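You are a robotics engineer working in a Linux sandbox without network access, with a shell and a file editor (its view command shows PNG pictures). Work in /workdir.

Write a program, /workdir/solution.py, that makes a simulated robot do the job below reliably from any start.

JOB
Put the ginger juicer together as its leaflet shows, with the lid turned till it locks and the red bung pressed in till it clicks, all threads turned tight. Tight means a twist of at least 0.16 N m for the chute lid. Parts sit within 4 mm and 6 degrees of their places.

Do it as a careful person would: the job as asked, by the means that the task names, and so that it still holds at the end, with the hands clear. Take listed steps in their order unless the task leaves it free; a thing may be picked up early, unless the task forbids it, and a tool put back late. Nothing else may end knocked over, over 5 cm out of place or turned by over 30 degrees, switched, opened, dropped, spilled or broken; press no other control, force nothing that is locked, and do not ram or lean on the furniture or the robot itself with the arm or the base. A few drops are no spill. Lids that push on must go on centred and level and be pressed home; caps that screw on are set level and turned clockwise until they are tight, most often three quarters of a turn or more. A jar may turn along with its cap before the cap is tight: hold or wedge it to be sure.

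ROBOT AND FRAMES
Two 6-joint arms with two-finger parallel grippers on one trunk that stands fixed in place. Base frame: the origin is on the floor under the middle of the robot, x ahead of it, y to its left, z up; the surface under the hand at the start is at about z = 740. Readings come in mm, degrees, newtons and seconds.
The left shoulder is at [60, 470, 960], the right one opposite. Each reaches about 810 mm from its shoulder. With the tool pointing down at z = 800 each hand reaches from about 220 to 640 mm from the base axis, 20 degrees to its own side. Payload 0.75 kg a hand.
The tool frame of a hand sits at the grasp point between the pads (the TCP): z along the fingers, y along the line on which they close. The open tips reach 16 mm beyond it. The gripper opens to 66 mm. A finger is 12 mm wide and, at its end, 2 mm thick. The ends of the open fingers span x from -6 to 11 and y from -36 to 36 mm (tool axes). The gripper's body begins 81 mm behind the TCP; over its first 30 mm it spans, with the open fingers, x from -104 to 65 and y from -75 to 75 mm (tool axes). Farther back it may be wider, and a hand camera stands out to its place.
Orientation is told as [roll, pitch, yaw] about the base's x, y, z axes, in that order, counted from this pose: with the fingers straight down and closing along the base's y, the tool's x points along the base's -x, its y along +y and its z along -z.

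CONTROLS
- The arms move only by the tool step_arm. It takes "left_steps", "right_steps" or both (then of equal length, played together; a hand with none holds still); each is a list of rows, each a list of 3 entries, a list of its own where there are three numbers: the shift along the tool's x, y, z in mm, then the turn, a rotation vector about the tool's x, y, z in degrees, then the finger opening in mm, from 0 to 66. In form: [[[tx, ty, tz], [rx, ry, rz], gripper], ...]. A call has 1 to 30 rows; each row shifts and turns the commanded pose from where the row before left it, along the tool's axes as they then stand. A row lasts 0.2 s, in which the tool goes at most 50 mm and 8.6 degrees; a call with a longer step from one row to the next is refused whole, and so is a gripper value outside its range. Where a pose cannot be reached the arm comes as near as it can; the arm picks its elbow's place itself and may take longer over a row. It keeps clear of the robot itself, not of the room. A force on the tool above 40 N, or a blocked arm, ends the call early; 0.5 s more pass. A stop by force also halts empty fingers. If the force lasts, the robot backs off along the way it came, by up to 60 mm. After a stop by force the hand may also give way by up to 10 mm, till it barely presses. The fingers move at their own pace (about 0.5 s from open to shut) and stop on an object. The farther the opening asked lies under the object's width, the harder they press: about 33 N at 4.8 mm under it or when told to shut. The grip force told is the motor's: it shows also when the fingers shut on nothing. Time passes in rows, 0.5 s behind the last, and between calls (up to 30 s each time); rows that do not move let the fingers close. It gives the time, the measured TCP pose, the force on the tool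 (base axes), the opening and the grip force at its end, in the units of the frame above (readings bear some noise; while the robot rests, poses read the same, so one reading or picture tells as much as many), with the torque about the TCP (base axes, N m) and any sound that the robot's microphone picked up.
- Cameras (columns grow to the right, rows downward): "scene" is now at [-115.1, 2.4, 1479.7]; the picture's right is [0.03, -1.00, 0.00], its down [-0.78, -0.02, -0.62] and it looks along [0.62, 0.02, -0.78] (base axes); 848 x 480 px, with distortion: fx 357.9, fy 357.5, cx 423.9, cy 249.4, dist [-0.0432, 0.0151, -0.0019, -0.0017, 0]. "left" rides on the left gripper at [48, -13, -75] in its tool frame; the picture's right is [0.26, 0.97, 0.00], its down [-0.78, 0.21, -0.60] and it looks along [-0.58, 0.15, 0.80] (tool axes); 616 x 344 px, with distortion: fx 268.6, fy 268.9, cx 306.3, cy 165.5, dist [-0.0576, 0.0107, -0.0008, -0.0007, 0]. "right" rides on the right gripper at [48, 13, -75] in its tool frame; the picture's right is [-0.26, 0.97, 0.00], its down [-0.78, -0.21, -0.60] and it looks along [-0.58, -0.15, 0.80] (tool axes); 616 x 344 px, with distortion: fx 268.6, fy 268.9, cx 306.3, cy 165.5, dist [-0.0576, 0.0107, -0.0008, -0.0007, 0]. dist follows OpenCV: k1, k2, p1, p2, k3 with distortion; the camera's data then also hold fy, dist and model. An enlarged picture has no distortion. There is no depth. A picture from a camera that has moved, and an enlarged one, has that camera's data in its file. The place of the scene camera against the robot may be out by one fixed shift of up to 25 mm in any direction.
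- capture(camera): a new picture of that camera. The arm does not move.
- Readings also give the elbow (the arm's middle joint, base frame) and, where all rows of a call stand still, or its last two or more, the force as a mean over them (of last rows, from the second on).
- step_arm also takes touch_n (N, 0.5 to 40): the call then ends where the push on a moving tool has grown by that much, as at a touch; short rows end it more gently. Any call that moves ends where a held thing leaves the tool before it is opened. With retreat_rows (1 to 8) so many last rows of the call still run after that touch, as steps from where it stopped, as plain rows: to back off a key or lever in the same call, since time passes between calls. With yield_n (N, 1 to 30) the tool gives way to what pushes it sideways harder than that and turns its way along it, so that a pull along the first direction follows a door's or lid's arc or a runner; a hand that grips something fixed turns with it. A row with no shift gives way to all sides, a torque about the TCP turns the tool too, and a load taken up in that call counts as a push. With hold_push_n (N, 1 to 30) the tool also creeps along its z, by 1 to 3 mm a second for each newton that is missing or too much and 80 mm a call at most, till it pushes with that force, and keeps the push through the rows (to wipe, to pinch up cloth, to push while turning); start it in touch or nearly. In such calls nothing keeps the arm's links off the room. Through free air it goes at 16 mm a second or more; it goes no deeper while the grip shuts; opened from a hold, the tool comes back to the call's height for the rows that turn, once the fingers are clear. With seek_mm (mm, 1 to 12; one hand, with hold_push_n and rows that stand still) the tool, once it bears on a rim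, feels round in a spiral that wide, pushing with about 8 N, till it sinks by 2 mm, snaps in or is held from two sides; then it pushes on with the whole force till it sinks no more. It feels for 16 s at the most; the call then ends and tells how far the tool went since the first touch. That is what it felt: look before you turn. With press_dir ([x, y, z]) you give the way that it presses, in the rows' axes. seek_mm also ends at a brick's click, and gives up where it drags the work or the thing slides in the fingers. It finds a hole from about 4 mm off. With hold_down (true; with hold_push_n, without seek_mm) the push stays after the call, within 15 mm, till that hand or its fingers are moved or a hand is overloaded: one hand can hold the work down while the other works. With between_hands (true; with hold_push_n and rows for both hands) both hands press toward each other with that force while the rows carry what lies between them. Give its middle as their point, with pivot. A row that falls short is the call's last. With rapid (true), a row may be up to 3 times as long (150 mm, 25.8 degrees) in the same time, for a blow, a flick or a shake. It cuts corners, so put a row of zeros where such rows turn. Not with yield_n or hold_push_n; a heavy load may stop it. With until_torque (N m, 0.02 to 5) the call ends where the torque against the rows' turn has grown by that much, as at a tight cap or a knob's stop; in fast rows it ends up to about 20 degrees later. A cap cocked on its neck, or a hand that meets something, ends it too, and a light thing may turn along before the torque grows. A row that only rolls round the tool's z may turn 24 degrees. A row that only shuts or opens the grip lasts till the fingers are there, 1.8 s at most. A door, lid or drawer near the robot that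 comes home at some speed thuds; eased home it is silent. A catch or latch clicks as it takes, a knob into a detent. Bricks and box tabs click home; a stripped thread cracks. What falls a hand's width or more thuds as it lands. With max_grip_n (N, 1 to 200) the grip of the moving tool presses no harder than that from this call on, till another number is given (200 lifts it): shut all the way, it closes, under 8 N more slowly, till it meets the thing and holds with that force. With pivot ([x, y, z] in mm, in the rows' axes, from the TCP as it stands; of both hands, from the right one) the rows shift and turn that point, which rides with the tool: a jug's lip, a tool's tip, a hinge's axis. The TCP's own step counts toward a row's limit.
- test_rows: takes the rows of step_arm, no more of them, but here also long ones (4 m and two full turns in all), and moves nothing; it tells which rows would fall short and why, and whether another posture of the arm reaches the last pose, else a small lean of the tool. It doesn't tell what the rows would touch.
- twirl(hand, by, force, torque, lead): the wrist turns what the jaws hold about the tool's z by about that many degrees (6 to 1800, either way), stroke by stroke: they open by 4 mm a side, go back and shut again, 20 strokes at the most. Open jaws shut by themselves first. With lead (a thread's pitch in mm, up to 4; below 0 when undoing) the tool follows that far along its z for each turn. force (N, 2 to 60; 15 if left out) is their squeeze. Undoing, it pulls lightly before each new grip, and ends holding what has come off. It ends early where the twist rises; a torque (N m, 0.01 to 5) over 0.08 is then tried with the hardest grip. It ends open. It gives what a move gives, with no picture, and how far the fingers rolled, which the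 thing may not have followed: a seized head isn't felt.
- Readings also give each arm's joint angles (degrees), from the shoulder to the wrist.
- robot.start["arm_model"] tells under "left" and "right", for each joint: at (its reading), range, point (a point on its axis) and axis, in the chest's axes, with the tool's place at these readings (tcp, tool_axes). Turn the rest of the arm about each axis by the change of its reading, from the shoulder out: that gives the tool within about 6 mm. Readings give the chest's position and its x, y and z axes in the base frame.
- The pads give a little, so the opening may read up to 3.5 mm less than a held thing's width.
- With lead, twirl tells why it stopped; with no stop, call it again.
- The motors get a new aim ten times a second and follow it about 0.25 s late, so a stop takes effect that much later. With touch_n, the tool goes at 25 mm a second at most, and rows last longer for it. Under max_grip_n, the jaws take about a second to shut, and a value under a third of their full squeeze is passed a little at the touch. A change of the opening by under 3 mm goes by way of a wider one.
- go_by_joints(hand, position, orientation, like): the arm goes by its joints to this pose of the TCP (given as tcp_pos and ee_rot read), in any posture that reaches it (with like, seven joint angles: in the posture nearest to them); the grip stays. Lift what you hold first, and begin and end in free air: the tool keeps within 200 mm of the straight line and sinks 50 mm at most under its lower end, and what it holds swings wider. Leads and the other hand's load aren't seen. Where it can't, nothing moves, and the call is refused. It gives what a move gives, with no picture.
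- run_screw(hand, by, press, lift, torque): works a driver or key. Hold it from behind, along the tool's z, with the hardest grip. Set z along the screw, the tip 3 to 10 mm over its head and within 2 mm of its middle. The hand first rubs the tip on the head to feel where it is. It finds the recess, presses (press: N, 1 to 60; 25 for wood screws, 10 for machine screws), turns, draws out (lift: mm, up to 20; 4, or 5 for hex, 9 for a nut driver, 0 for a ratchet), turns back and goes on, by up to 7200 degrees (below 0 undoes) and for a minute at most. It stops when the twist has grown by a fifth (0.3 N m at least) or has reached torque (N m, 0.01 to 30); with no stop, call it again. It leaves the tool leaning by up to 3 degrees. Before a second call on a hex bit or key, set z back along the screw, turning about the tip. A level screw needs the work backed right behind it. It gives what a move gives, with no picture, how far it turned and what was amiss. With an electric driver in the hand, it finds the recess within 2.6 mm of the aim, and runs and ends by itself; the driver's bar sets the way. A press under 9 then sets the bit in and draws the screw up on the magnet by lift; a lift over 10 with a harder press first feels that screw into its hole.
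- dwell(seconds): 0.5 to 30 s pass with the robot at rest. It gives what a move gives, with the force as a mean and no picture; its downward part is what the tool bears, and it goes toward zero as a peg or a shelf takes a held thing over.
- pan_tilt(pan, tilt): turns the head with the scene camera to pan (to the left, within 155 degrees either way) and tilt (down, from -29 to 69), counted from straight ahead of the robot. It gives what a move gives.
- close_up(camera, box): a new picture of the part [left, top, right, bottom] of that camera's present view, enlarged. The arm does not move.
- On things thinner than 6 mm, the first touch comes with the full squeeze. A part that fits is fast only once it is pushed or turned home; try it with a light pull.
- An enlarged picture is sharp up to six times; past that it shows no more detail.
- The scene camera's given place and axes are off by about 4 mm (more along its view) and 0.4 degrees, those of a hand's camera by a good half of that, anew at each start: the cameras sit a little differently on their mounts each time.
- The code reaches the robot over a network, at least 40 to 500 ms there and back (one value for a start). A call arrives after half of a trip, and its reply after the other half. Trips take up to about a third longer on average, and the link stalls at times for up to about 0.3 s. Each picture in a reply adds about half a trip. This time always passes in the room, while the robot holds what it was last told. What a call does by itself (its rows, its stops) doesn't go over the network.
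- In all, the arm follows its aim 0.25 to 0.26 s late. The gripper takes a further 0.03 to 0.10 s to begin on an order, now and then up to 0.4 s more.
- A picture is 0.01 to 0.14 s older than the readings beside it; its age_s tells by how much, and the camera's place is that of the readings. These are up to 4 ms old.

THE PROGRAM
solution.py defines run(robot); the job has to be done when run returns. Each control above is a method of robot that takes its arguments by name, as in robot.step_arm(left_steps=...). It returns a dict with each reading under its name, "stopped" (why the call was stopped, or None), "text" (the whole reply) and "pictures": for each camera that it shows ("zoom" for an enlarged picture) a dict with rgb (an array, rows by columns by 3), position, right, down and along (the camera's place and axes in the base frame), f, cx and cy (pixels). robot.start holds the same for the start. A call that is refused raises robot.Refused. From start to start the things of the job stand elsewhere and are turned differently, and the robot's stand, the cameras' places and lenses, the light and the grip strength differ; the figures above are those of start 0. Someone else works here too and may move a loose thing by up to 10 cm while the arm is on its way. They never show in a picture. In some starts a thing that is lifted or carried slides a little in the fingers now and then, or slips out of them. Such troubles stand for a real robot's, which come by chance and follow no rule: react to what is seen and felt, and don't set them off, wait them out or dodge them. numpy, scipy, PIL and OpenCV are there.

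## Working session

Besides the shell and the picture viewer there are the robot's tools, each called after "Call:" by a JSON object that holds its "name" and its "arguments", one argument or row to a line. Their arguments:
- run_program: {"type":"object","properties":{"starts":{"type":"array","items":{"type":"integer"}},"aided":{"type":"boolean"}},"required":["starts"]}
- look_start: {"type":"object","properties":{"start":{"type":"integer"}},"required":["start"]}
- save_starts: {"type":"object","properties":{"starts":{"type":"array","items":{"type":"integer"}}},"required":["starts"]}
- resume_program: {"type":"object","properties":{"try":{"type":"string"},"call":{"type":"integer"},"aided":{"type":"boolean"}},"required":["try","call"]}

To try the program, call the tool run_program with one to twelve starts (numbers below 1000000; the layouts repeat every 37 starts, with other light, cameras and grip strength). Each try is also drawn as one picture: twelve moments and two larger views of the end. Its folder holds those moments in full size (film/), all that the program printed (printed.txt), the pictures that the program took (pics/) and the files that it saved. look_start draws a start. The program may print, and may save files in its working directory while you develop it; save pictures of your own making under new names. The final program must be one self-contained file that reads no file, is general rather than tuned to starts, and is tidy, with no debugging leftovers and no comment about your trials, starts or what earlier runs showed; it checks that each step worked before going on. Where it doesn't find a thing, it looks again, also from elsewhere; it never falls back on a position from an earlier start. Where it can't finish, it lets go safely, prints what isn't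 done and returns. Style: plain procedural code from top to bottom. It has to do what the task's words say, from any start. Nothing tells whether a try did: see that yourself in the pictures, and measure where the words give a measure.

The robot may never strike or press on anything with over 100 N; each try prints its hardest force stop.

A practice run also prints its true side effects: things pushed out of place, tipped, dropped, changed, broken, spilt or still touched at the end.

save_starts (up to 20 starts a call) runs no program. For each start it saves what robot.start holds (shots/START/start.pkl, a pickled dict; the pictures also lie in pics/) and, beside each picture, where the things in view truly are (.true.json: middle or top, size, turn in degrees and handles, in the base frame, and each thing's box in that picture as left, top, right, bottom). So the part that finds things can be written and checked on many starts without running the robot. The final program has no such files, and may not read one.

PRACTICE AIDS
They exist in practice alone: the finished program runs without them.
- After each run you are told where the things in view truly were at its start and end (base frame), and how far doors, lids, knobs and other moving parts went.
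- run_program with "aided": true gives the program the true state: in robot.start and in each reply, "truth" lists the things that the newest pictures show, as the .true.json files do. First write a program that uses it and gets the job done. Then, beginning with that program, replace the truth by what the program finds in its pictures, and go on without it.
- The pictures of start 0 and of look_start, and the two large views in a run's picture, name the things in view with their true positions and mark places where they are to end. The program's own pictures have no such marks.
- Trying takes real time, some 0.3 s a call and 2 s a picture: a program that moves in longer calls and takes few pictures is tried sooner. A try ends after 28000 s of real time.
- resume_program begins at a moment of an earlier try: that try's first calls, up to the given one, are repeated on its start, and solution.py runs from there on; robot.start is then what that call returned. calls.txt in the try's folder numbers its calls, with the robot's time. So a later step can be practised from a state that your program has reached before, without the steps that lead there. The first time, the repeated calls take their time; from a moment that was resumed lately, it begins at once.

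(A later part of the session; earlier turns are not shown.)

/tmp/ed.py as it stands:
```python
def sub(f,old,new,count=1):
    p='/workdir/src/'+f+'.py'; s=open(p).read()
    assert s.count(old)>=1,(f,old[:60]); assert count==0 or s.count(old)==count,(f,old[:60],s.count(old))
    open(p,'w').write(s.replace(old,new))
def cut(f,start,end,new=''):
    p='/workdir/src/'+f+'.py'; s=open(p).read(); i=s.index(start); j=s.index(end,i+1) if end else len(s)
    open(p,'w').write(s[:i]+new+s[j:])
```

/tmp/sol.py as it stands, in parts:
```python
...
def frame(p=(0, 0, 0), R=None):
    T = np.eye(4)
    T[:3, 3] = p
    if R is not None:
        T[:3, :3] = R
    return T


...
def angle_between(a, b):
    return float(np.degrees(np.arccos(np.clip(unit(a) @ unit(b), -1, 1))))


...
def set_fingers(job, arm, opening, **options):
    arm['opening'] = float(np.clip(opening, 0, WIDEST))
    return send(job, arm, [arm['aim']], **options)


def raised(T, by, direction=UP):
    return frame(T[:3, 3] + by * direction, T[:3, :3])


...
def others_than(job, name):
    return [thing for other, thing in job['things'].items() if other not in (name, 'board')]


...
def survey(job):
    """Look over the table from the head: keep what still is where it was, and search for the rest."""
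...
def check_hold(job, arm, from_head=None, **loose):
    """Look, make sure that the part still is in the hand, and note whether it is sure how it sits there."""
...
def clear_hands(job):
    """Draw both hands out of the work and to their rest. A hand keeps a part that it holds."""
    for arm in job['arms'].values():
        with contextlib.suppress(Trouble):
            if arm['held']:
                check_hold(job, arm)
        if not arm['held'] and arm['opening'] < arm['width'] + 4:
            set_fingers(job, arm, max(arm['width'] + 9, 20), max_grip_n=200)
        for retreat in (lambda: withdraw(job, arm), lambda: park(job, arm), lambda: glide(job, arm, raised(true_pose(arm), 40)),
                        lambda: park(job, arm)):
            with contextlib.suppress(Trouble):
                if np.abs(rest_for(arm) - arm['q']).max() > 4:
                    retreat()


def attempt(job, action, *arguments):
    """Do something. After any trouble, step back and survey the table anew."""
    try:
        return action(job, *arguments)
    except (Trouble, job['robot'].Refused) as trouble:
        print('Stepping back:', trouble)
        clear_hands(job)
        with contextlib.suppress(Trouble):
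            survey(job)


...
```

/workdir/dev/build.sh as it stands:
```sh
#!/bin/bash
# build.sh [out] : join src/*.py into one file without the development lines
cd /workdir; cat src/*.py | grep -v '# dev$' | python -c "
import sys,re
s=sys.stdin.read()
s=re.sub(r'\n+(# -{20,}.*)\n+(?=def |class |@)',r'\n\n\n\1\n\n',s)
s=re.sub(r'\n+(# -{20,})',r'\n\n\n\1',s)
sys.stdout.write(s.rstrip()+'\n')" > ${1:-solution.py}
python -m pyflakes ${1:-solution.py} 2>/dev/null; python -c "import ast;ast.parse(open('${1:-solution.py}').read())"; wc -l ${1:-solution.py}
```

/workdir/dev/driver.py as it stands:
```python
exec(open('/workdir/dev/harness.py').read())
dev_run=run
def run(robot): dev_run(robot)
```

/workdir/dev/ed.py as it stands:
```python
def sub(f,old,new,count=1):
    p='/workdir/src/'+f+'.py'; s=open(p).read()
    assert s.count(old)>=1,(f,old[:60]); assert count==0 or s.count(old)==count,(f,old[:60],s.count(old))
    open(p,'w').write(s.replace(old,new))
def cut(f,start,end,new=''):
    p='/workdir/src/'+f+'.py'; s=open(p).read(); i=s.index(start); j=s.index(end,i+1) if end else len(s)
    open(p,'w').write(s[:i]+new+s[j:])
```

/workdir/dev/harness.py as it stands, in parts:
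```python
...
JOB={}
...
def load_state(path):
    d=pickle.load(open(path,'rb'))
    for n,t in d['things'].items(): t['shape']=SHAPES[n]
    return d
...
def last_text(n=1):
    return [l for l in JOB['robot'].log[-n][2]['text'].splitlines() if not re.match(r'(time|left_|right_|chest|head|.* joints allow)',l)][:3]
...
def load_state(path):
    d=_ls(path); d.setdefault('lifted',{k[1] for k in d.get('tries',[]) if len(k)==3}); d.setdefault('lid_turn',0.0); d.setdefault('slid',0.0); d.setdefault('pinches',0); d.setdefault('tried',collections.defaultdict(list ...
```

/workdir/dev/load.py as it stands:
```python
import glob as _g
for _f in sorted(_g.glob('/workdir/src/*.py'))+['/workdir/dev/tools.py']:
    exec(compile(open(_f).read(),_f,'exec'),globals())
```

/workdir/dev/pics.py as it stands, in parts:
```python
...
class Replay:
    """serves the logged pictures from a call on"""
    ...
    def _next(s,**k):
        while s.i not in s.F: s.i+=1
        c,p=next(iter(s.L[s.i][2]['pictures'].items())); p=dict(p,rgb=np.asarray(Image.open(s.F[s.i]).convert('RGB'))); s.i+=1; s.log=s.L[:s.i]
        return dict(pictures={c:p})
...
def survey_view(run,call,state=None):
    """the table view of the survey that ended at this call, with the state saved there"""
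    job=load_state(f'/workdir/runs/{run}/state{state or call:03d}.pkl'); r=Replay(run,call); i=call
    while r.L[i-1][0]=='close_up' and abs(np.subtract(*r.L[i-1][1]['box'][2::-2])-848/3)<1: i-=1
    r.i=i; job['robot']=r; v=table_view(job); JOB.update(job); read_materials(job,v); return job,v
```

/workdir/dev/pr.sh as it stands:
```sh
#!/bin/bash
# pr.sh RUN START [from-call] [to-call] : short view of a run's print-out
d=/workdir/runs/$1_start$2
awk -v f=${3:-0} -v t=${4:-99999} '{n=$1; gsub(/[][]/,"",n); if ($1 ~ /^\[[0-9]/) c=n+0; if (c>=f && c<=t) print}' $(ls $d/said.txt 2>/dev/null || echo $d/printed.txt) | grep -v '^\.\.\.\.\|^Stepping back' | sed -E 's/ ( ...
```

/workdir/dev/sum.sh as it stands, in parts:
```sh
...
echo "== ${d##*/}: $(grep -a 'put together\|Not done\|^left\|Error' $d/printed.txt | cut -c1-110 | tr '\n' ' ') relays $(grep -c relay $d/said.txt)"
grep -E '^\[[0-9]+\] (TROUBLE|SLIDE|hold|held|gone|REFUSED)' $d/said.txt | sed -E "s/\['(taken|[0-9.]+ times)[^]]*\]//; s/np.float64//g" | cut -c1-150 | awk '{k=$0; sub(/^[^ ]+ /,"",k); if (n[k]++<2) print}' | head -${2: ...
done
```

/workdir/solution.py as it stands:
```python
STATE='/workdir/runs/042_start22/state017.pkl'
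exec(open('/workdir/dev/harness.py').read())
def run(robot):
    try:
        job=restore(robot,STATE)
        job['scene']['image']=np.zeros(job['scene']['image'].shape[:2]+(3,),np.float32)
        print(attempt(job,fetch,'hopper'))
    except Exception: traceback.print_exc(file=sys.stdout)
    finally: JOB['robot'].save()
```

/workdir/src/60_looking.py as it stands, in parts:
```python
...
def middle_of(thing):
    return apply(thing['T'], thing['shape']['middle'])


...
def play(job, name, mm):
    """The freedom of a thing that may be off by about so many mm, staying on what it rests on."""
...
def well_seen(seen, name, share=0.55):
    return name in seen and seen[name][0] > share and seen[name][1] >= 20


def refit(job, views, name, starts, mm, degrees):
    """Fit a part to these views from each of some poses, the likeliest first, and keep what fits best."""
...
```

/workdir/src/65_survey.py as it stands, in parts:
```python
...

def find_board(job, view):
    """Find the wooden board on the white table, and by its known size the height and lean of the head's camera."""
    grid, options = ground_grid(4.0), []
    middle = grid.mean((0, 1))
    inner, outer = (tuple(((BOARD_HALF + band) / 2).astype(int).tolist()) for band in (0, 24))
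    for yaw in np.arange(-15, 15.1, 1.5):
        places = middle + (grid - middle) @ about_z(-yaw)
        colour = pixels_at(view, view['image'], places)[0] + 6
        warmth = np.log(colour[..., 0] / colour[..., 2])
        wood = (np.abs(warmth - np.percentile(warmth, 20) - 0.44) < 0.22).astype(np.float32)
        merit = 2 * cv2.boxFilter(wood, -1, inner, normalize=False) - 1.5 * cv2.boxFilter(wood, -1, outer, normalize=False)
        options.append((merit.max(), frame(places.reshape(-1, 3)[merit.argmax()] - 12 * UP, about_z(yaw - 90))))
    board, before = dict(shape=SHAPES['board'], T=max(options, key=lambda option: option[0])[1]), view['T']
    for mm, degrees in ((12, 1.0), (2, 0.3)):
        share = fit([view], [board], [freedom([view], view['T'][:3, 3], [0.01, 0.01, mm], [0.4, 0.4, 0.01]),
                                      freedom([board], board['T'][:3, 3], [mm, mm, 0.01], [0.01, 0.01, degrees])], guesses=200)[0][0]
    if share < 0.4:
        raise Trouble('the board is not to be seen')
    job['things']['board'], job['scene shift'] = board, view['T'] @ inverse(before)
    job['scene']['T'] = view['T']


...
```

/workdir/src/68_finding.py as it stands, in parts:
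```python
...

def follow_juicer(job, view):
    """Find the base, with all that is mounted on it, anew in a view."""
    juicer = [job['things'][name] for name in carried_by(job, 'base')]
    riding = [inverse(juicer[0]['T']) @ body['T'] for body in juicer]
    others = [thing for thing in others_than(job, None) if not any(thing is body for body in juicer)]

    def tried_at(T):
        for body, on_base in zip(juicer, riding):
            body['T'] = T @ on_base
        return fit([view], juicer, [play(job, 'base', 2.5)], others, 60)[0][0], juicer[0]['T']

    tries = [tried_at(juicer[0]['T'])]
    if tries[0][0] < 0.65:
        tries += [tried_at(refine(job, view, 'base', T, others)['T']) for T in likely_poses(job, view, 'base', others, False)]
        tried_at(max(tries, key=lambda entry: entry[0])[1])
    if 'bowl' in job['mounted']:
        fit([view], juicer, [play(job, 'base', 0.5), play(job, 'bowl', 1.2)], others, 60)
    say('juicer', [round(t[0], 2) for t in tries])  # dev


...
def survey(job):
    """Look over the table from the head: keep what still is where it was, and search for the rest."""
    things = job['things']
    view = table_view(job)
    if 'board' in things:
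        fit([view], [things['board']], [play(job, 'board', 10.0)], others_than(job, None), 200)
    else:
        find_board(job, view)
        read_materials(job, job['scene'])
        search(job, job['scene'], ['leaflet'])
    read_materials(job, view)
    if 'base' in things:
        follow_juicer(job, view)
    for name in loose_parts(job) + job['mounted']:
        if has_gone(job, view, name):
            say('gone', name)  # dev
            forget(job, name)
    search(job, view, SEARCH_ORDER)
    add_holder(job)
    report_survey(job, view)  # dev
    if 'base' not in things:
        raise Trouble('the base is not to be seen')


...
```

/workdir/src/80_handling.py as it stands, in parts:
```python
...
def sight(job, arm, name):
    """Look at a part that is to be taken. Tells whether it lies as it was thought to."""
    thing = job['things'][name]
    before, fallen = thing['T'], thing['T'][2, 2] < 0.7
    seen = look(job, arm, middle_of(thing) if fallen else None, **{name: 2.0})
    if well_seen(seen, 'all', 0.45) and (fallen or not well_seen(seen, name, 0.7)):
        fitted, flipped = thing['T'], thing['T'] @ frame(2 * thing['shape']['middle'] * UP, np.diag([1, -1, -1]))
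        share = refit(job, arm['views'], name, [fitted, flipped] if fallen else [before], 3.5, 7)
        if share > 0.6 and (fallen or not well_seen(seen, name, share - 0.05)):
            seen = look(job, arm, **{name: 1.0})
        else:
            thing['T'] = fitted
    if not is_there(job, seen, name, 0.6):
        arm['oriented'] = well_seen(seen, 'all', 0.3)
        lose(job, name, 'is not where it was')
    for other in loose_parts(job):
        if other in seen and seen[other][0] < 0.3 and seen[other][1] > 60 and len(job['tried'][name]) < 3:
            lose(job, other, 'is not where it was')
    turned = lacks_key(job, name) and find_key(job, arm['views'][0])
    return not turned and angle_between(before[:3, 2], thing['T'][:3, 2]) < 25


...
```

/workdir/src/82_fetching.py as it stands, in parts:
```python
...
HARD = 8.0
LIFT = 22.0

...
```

```bash
cd /workdir; sed -i 's/^LIFT = 22.0/LIFT = 20.0/' src/82_fetching.py; bash dev/pr.sh 042 22 260 330 | grep -v "nudge" | cut -c1-250; echo; bash dev/pr.sh 042 33 0 45 | grep -v "nudge" | cut -c1-250;  bash dev/pr.sh 042 33 410 450 | grep -v "nudge" | cut -c1-250
```

```text
[263] look r all=0.86/2708 shift [0. 0.1 0. -0. 0. 0.] strainer: e [0.3 0.3 0.7] tilt 0.1/0 foot 857.0
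[263] refit strainer [(146, 0.9, ([497.3, -57. , 856.9]), 0.0), (17, 0.55, ([495.3, -58.9, 867.5]), 4.1)]
[263] seated? strainer [0.12 -0.82 -0.33] 0.012525141297258539
[263] STEP move_part ['auger'] 187
[263] PLAN auger left (0, 49, 16.0, 1) tilt 37 cost 2.4 
[267] look l board=0.08/44 auger=0.39/253 all=0.34/297 shift [-0.7 -2.7 0.4 -0.6 0.2 0.1] auger: e [-10.4 -6.8 11.] tilt 3.1/0 foot 740.0
[267] TROUBLE the auger is not where it was ['taken']
[277] juicer [0.83]
[277] SURVEY missing [] fix [-8.02 12.36] auger:e17
[277] STEP move_part ['auger'] 191
[277] PLAN auger left (0, 49, 16.0, 1) tilt 37 cost 2.4 
[279] look l board=0.33/54 auger=0.42/253 all=0.41/307 shift [-0.8 -2.3 -0.3 -0.3 0. 0.1] auger: e [-10.5 -7. 11.3] tilt 2.8/0 foot 740.0
[279] TROUBLE the auger is not where it was ['taken']
[289] juicer [0.83]
[289] SURVEY missing [] fix [-8.02 12.36] auger:e11
[289] STEP move_part ['auger'] 194
[291] look l board=0.08/65 all=0.08/65 shift [0.4 -1.7 0. -0.7 0.1 -0.1] 
[294] look r board=0.58/60 all=0.81/1830 shift [-0.3 -0.4 -0. 0.1 0. -0.] 
[294] SURVEY missing [] fix [-8.02 12.36] auger:e14
[294] PLAN auger left (0, 49, 16.0, 1) tilt 62 cost 5.6 relay [356. 68. 752.] 1.0
[298] look l board=0.28/138 auger=0.43/294 all=0.56/956 shift [-1.4 -1.7 -0.6 0.2 -0. 0.4] auger: e [-3.9 6.1 -10.4] tilt 102.1/0 foot 740.0
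[298] refit auger [(-24, 0.43, ([388.2, 408. , 760.7]), 87.7), (-38, 0.36, ([367.3, 450.2, 754.1]), 70.5)]
[298] TROUBLE the auger is not where it was ['5.52 times; it has an f, cx and cy of its own']
[308] juicer [0.82]
[308] SURVEY missing [] fix [-8.02 12.36] 
[308] STEP move_part ['auger'] 209
[308] PLAN auger left (0, 49, 16.0, 1) tilt 37 cost 2.4 
[310] look l board=0.05/57 all=0.63/311 shift [0.2 -0.3 -1.1 -0.5 -0.7 0.1] auger: e [-1.1 0.5 -0.4] tilt 0.0/0 foot 740.0
[310] key 6.0 0.27 0.1 1.0 -171 auger:[373.0, 438.0, 768.0] y-170 t0 [740.0, 795.0]
[311] STEP move_part ['auger'] 210
[311] PLAN auger left (0, 49, 16.0, 1) tilt 37 cost 2.6 
[313] look l board=0.04/31 all=0.70/273 shift [0.3 -0.3 -0.2 -0.4 0.5 0.1] auger: e [-1.5 0.2 -0.4] tilt 0.0/0 foot 740.0
[315] look l board=0.06/32 all=0.69/265 shift [0.1 -0.1 0.1 -0.1 0.3 0.] auger: e [-1.5 0. -0.4] tilt 0.0/0 foot 740.0
[316] take miss [-0.71 0.03 0.72]
[317] width 14.4
[319] look l board=0.02/24 all=0.02/24 shift [0. 0.4 -0. 0.1 -0. 0.] auger: e [-1.8 -0.4 -0.7] tilt 0.2/0 foot 770.0
[323] look l board=0.61/53 cage=0.68/380 all=0.79/2751 shift [-0.3 -0.4 -0.1 -0.1 -0.1 -0.] auger: e [-0. 0.9 0.5] tilt 0.9/1 foot 929.0
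[324] hover miss [-1.21 -0.27 -1.92]
[326] look l board=0.54/47 strai=0.69/277 all=0.80/2662 shift [-0.1 -0.2 0.1 -0. -0. -0.] auger: e [-0. 0.8 0.2] tilt 0.6/1 foot 916.0
[328] hover miss [-0.45 0.47 -0.1]
[330] look l board=0.39/38 strai=0.57/125 all=0.79/1196 shift [-0.2 0.2 -0.2 -0. -0. -0.] auger: e [-0.4 0.1 1.1] tilt 1.2/1 foot 905.0
[330] entry miss [-0.57 -0.8 2.35]

[10] SURVEY missing [] fix [8.43 -9.28] pusher:e18
[10] STEP take_bearings [] 36
[12] look l strai=0.54/88 all=0.86/1765 shift [-8.3 10.8 1. -1.3 0.5 2.8] 
[12] STEP take_bearings [] 37
[16] look r pushe=0.18/143 all=0.75/1687 shift [-5.4 1.2 -2.9 0.1 1.7 -1.8] 
[16] STEP fetch ['juice cup'] 39
[16] STEP move_part ['juice cup'] 50
[16] PLAN juice cup right (0, 58, 56.8, 1) tilt 22 cost 2.2 relay [334. 10. 752.] 1.0
[18] look r pushe=0.21/70 all=0.82/567 shift [-2.4 3. 2.6 0.4 1.1 0.5] juice cup: e [-0.6 -0.6 -0.] tilt 0.0/0 foot 752.0
[18] TROUBLE the pusher is not where it was ['taken']
[28] juicer [0.91]
[28] SURVEY missing [] fix [8.43 -9.28] pusher:e18
[28] STEP move_part ['juice cup'] 59
[28] PLAN juice cup right (0, 58, 56.8, 1) tilt 22 cost 2.2 relay [334. 10. 752.] 1.0
[30] look r all=0.85/650 shift [-0.7 0.6 0.3 0.1 0.2 0.2] juice cup: e [-0.6 -0.1 -0.] tilt 0.0/0 foot 752.0
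[32] look r pulp =0.69/46 all=0.87/575 shift [-0. 0. -0.3 -0. 0. -0.] juice cup: e [-0.7 -0. -0.] tilt 0.0/0 foot 752.0
[35] take miss [-0.06 -0.36 -0.02]
[36] width 55.0
[38] look r board=0.67/27 lid=0.64/33 pulp =0.68/50 all=0.77/437 shift [0.3 0.1 -0.2 -0. 0.1 0.] juice cup: e [0.2 -0.5 -0.4] tilt 0.4/0 foot 780.0
[40] look r all=0.95/94 shift [2.2 1.6 0.3 -0.1 0. 0.1] juice cup: e [0.4 0.2 0.5] tilt 0.5/0 foot 772.0
[41] hover miss [0.02 -1.02 -0.12]
[42] look r all=0.92/78 shift [-0.1 0. 0.1 -0. -0. 0.1] juice cup: e [0.3 0.6 0.9] tilt 0.1/0 foot 758.0
[43] hover miss [0.23 -0.06 -0.36]
[45] look r all=0.87/69 shift [-0.1 -0.1 -0.1 -0.1 -0. 0.] juice cup: e [-0.2 0.1 0.6] tilt 0.1/0 foot 752.0
[45] seat miss juice cup [0.23 -0.19 0.59]
[411] look r strai=0.60/30 auger=0.67/174 pushe=0.22/155 all=0.64/647 shift [0.3 0.1 -0.1 -0. -0. -0.1] hopper: e [-0.3 0.1 0.4] tilt 0.2/0 foot 941.0
[411] seat miss hopper [0.05 0.5 0.38]
[415] look r strai=0.66/23 cage=0.51/110 auger=0.66/176 pushe=0.44/290 all=0.75/2229 shift [0.3 -0.3 -0.6 -0.1 -0. 0.] hopper: e [-0.4 0.2 0.8] tilt 0.1/0 foot 941.0
[415] refit hopper [(136, 0.88, ([518.1, -0.5, 942.]), 0.3), (107, 0.87, ([518.1, -0.5, 942.]), 0.2)]
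[415] seated? hopper [0.06 0.29 0.99] 0.25229264587724715
[415] STEP move_part ['pusher'] 138
[415] PLAN pusher right (0, 65, 24.0, 1) tilt 37 cost 0.8 
[419] look r pushe=0.36/128 all=0.68/358 shift [0.4 -0.5 -1. -0.1 0.3 -0.1] pusher: e [11. -0.7 -12.] tilt 0.0/0 foot 752.0
[419] refit pusher [(-1, 0.49, ([628.3, -180.4, 739.5]), 5.5)]
[419] TROUBLE the pusher is not where it was ['taken']
[429] juicer [0.86]
[429] SURVEY missing [] fix [8.43 -9.28] 
[429] STEP move_part ['pusher'] 142
[429] PLAN pusher right (0, 65, 24.0, 1) tilt 44 cost 1.1 
[431] look r all=0.89/505 shift [0.4 -1.2 -0.6 0. 0.2 -0.1] pusher: e [0.5 -0.4 -0.] tilt 0.0/0 foot 752.0
[433] look r all=0.89/427 shift [-0.2 0.1 -0.1 0. -0. -0.] pusher: e [0.3 -0.3 -0.] tilt 0.0/0 foot 752.0
[435] take miss [-0.67 -0.38 -0.28]
[436] width 22.5
[438] look r all=0.87/301 shift [-0.1 -0.3 -0.4 -0. 0. -0.] pusher: e [0.7 -1. -0.2] tilt 0.3/1 foot 780.0
[441] look r all=0.89/990 shift [-0. 0.2 0.3 0.1 0. 0.1] pusher: e [-0.2 -0.3 0.2] tilt 0.3/0 foot 989.0
[442] hover miss [-0.8 0.19 -2.85]
[444] look r cage=0.68/57 all=0.88/997 shift [0.1 0.1 0.1 -0. -0. 0.] pusher: e [0.2 -0.7 1.1] tilt 0.2/0 foot 976.0
[450] hover miss [0.57 -0.45 2.36]
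```

```bash
cd /workdir; for s in 22 20 24 29 31 33 34 35 36; do echo "== $s"; grep -a "STROKES\|stroke" runs/042_start$s/said.txt | sed -E "s/\['stopped in row ([0-9]+) \([a-z]+ hand\): ([a-z ]{0,30})[^]]*\]/STOP\1 \2/; s/bowl:\[[^]]*\] //; s/lid:\[[^]]*\]//; s/\['stops so[^]]*\]/FS/" | cut -c1-200; done
```

```text
== 22
[361] STROKES right -28 110.0
[371] stroke 0 109 47.6 ([-13.3, -17.2, 0.7], [0.23, -0.1, 0.15]) [] y-85 t0 [852.0, 914.0]  y29 t0 [906.0, 959.0]
[378] stroke 109 84 46.8 ([-10.2, -13.5, 0.4], [0.4, -0.02, 0.38]) [] y-87 t0 [852.0, 914.0]  y-44 t0 [905.0, 958.0]
[384] stroke 193 1 47.2 ([-11.5, -10.1, -6.1], [0.1, -0.37, -0.08]) STOP3 the torque grew by the amount  y-85 t0 [852.0, 914.0]  y-43 t0 [905.0, 958.0]
[390] stroke 195 2 47.6 ([-8.4, -7.0, 0.0], [0.17, -0.24, -0.07]) STOP3 the torque grew by the amount  y-86 t0 [852.0, 915.0]  y-44 t0 [905.0, 958.0]
== 20
[331] STROKES left -44 110.0
[342] stroke 0 109 47.0 ([-19.5, 9.9, -0.4], [-0.05, -0.23, 0.15]) [] y-106 t0 [852.0, 914.0]  y131 t0 [906.0, 958.0]
[349] stroke 109 81 47.0 ([13.9, -7.6, 4.2], [0.12, 0.16, -0.09]) STOP25 the torque grew by the amount  y-106 t0 [852.0, 914.0]  y58 t0 [905.0, 957.0]
[356] stroke 190 1 48.2 ([-9.6, 10.5, -3.1], [-0.25, -0.13, -0.15]) STOP3 the torque grew by the amount  y-104 t0 [852.0, 914.0]  y59 t0 [905.0, 957.0]
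== 24
[336] STROKES right -44 90.0
[345] stroke 0 90 46.8 ([-13.7, -18.4, -2.4], [0.15, 0.04, 0.2]) [] y-72 t0 [852.0, 915.0]  y-140 t0 [907.0, 959.0]
[353] stroke 90 89 46.9 ([-11.4, -16.0, -3.1], [0.41, -0.18, 0.46]) [] y-72 t0 [852.0, 915.0]  y131 t0 [905.0, 958.0]
[362] stroke 179 1 46.9 ([-14.2, -8.9, 0.6], [0.05, -0.35, -0.15]) STOP2 the torque grew by the amount  y-70 t0 [852.0, 914.0]  y130 t0 [905.0, 958.0]
[369] stroke 180 6 46.9 ([-14.7, -10.0, 1.2], [0.08, -0.39, -0.07]) STOP3 the torque grew by the amount  y-72 t0 [852.0, 914.0]  y128 t0 [905.0, 957.0]
== 29
[365] STROKES left -52 85.0
[375] stroke 0 85 48.3 ([-20.1, 10.8, -2.5], [-0.1, -0.03, 0.19]) [] y-75 t0 [852.0, 914.0]  y-54 t0 [907.0, 959.0]
[383] stroke 85 85 48.1 ([-20.2, 11.4, 0.5], [-0.07, -0.24, 0.41]) [] y-76 t1 [851.0, 916.0]  y-137 t1 [905.0, 959.0]
[389] stroke 170 24 47.1 ([13.4, -9.7, 2.1], [-0.02, 0.29, -0.32]) STOP9 the torque grew by the amount  y-75 t0 [852.0, 915.0]  y-150 t0 [905.0, 958.0]
[395] stroke 193 33 47.9 ([-12.3, 7.2, 0.6], [0.01, -0.22, 0.63]) [] y-77 t1 [851.0, 917.0]  y-151 t1 [905.0, 959.0]
[401] stroke 226 2 48.3 ([-10.2, 11.7, -1.3], [-0.29, -0.11, -0.26]) STOP3 the torque grew by the amount  y-75 t1 [851.0, 916.0]  y-149 t1 [905.0, 959.0]
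== 31
[291] STROKES left -36 110.0
[302] stroke 0 109 48.0 ([-18.3, 10.9, -2.7], [0.03, -0.13, 0.17]) [] y-91 t0 [852.0, 914.0]  y100 t0 [906.0, 958.0]
[309] stroke 109 75 47.2 ([4.0, -4.1, 2.5], [0.15, 0.19, -0.08]) STOP23 the torque grew by the amount  y-92 t1 [851.0, 916.0]  y28 t1 [905.0, 959.0]
[315] stroke 184 18 46.8 ([0.3, -0.1, -0.5], [0.1, 0.23, -0.05]) STOP7 the torque grew by the amount  y-91 t1 [851.0, 916.0]  y29 t1 [905.0, 959.0]
== 33
[354] STROKES right -44 100.0
[364] stroke 0 100 47.0 ([-10.4, -16.8, -0.8], [0.32, 0.04, 0.22]) [] y-90 t0 [852.0, 915.0]  y-111 t0 [906.0, 959.0]
[371] stroke 100 92 47.0 ([10.9, 17.2, 4.7], [-0.12, 0.04, -0.21]) STOP28 the torque grew by the amount  y-90 t0 [852.0, 914.0]  y167 t0 [905.0, 957.0]
[379] stroke 192 1 47.2 ([-12.0, -10.1, -0.5], [0.12, -0.3, -0.09]) STOP3 the torque grew by the amount  y-89 t0 [852.0, 914.0]  y168 t0 [905.0, 957.0]
== 34
[336] STROKES left -44 100.0
[346] stroke 0 100 47.8 ([-19.6, 11.7, 0.3], [0.05, -0.26, 0.28]) [] y-89 t0 [852.0, 914.0]  y126 t0 [907.0, 959.0]
[354] stroke 100 95 47.0 ([-21.0, 11.7, -0.3], [-0.12, -0.31, 0.46]) [] y-92 t0 [852.0, 915.0]  y42 t0 [905.0, 958.0]
[363] stroke 195 8 47.0 ([-7.7, 8.6, -0.2], [-0.34, -0.26, -0.14]) STOP4 the torque grew by the amount  y-91 t1 [851.0, 916.0]  y43 t1 [905.0, 958.0]
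[370] stroke 203 8 47.0 ([-0.3, 0.9, -0.1], [-0.31, -0.14, -0.07]) STOP4 the torque grew by the amount  y-91 t1 [852.0, 916.0]  y43 t1 [906.0, 959.0]
== 35
[308] STROKES left -36 110.0
[319] stroke 0 110 47.8 ([-18.6, 8.3, 0.2], [0.0, -0.29, 0.22]) [] y-11 t0 [852.0, 915.0]  y-172 t0 [906.0, 959.0]
[326] stroke 110 84 46.8 ([-13.9, 6.0, 0.3], [0.01, -0.4, 0.47]) [] y-12 t1 [851.0, 917.0]  y115 t1 [905.0, 959.0]
[332] stroke 194 1 47.3 ([-9.6, 8.7, 0.2], [-0.36, -0.13, -0.2]) STOP3 the torque grew by the amount  y-10 t1 [851.0, 917.0]  y116 t1 [905.0, 960.0]
[338] stroke 195 2 47.5 ([-9.8, 8.9, -0.3], [-0.38, -0.17, -0.18]) STOP3 the torque grew by the amount  y-10 t1 [850.0, 918.0]  y116 t1 [904.0, 960.0]
== 36
[306] STROKES right -44 100.0
[315] stroke 0 100 46.9 ([-11.7, -18.0, 1.5], [0.12, 0.13, 0.21]) [] y-92 t0 [852.0, 915.0]  y67 t0 [906.0, 959.0]
[322] stroke 100 91 47.2 ([12.7, 17.2, 4.7], [-0.15, 0.0, -0.28]) STOP28 the torque grew by the amount  y-91 t0 [852.0, 914.0]  y-13 t0 [905.0, 957.0]
[330] stroke 191 2 47.6 ([-13.6, -11.3, -0.3], [0.06, -0.31, -0.03]) STOP3 the torque grew by the amount  y-90 t0 [852.0, 914.0]  y-12 t0 [905.0, 957.0]
```

```bash
cd /workdir; cat > /tmp/e3.py <<'EOF'
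exec(open('/workdir/dev/ed.py').read())
sub('80_handling','''    if well_seen(seen, 'all', 0.45) and (fallen or not well_seen(seen, name, 0.7)):
        fitted, flipped = thing['T'], thing['T'] @ frame(2 * thing['shape']['middle'] * UP, np.diag([1, -1, -1]))
        share = refit(job, arm['views'], name, [fitted, flipped] if fallen else [before], 3.5, 7)
''','''    if fallen or not well_seen(seen, name, 0.7):
        fitted, ray = thing['T'], job['scene']['T'][:3, 3] - middle_of(thing)
        starts = [fitted, fitted @ frame(2 * thing['shape']['middle'] * UP, np.diag([1, -1, -1]))] if fallen else [before]
        starts += [raised(before, height / ray[2], ray) for height in (-12, -6, 6, 12) if not well_seen(seen, name, 0.6)]
        share = refit(job, arm['views'], name, starts, 3.5, 7)
''')
sub('80_handling','''    """Look at a part that is to be taken. Tells whether it lies as it was thought to."""''','''    """Look at a part that is to be taken. Tells whether it lies as it was thought to.

    The head cannot tell well which end of a fallen part is which, nor whether a part is on the board or beyond its edge.
    """''')
sub('65_survey','''def find_board(job, view):
    """Find the wooden board on the white table, and by its known size the height and lean of the head's camera."""
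''','''def guess_board(view):
    """Roughly where the wooden board lies on the white table."""
''')
sub('65_survey','''    board, before = dict(shape=SHAPES['board'], T=max(options, key=lambda option: option[0])[1]), view['T']
''','''    return max(options, key=lambda option: option[0])[1]


def find_board(job, view):
    """Find the board, and by its known size the height and lean of the head's camera."""
    board, before = dict(shape=SHAPES['board'], T=guess_board(view)), view['T']
''')
sub('68_finding','''def follow_juicer(job, view):''','''def follow_board(job, view):
    """Find the board anew in a view."""
    board, tries = job['things']['board'], []
    for T in (board['T'], guess_board(view)):
        board['T'] = T
        tries.append((fit([view], [board], [play(job, 'board', 10.0)], others_than(job, None), 200)[0][0], board['T']))
    board['T'] = tries[tries[1][0] > tries[0][0] + 0.1][1]
    say('board', [round(t[0], 2) for t in tries], board['T'][:3, 3])  # dev


def follow_juicer(job, view):''')
sub('68_finding',"        fit([view], [things['board']], [play(job, 'board', 10.0)], others_than(job, None), 200)\n","        follow_board(job, view)\n")
EOF
python /tmp/e3.py; cat > /tmp/t_s.py <<'EOF'
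import os; os.chdir('/tmp/w')
exec(open('/workdir/dev/harness.py').read()); exec(open('/workdir/dev/pics.py').read())
report_look=lambda *a:None
def say(*a): print('   ',*a)
job,v=survey_view('042_start22',53); JOB['robot']=job['robot']
print(job['things']['board']['T'][:3,3]); follow_board(job,v)
for run,st,c,hand,name,w in (('042_start22',263,267,'left','auger',66),('042_start22',277,279,'left','auger',66),('042_start33',415,419,'right','pusher',44)):
    job=load_state(f'/workdir/runs/{run}/state{st:03d}.pkl'); r=Replay(run,c); job['robot']=r
    class Same:
        log=r.log
        def capture(s,**k): r.i=c; return r._next()
    job['robot']=Same()
    arm=job['arms'][hand]; arm['width']=w; JOB.update(job)
    try: print(run,c,sight(job,arm,name),job['things'][name]['T'][:3,3],angle_between(job['things'][name]['T'][:3,2],UP))
    except Trouble as e: print(run,c,e)
EOF
export OMP_NUM_THREADS=1 OPENBLAS_NUM_THREADS=1; python /tmp/t_s.py
```

```text
[444.78  15.23 740.  ]
    board [0.39, 0.96] [444.64 -29.69 740.  ]
    refit auger [(21, 0.59, array([382.1, 426.3, 743.1]), 14.0), (84, 0.9, array([378.8, 423.2, 742.3]), 1.4), (84, 0.9, array([378.8, 423.1, 742.4]), 1.5), (-4, 0.48, array([376.3, 422.5, 744.1]), 8.4), (-61, 0.18, array([368.5, 417.3, 755.4]), 6.5)]
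    key 63.0 0.3 0.1 1.0 -170 auger:[373.0, 438.0, 768.0] y-170 t0 [740.0, 795.0]
042_start22 267 False [379.15 423.25 742.43] 1.5278954213310698
    refit auger [(-14, 0.44, array([378.6, 417.4, 744. ]), 7.0), (59, 0.78, array([379.3, 423.7, 742.2]), 1.6), (60, 0.79, array([379.5, 423.7, 742.1]), 1.7), (-2, 0.49, array([379.3, 417.8, 745.3]), 12.9), (-53, 0.23, array([369.6, 416.5, 761.6]), 5.4)]
    key 61.5 0.15 0.12 1.0 -170 auger:[373.0, 438.0, 768.0] y-170 t0 [740.0, 795.0]
042_start22 279 True [380.03 424.67 742.03] 1.6777113451352939
    refit pusher [(-2, 0.48, array([ 628.3, -180.6,  739.3]), 5.6), (-16, 0.31, array([ 646.8, -174.2,  728.4]), 3.6), (-27, 0.23, array([ 641.8, -179.5,  732.6]), 5.2), (46, 0.94, array([ 619.5, -173.6,  750.5]), 0.4), (46, 0.94, array([ 619.4, -173.7,  750.8]), 0.5)]
042_start33 419 True [ 619.45 -173.66  750.53] 0.40050399440881057
```

```bash
cd /workdir; cat > /tmp/e4.py <<'EOF'
exec(open('/workdir/dev/ed.py').read())
sub('90_main','''    except (Trouble, job['robot'].Refused) as trouble:
        say('TROUBLE', trouble, last_text())  # dev
''','''    except Exception as trouble:
        say('TROUBLE', trouble if isinstance(trouble, Trouble) else traceback.format_exc(), last_text())  # dev
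''')
sub('90_main','''        with contextlib.suppress(Trouble):
            survey(job)''','''        with contextlib.suppress(Exception):
            survey(job)''')
sub('90_main','''        with contextlib.suppress(Trouble):
            if arm['held']:
                check_hold(job, arm)
        if not arm['held'] and arm['opening'] < arm['width'] + 4:
            set_fingers(job, arm, max(arm['width'] + 9, 20), max_grip_n=200)
''','''        with contextlib.suppress(Exception):
            if arm['held']:
                check_hold(job, arm)
        if not arm['held'] and arm['opening'] < arm['width'] + 4:
            set_fingers(job, arm, max(arm['width'] + 9, 20), max_grip_n=200)
''')
sub('90_main','''            with contextlib.suppress(Trouble):
                if np.abs''','''            with contextlib.suppress(Exception):
                if np.abs''')
EOF
python /tmp/e4.py; cp dev/driver.py solution.py; bash dev/build.sh /tmp/sol.py
```

```text
2343 /tmp/sol.py
```

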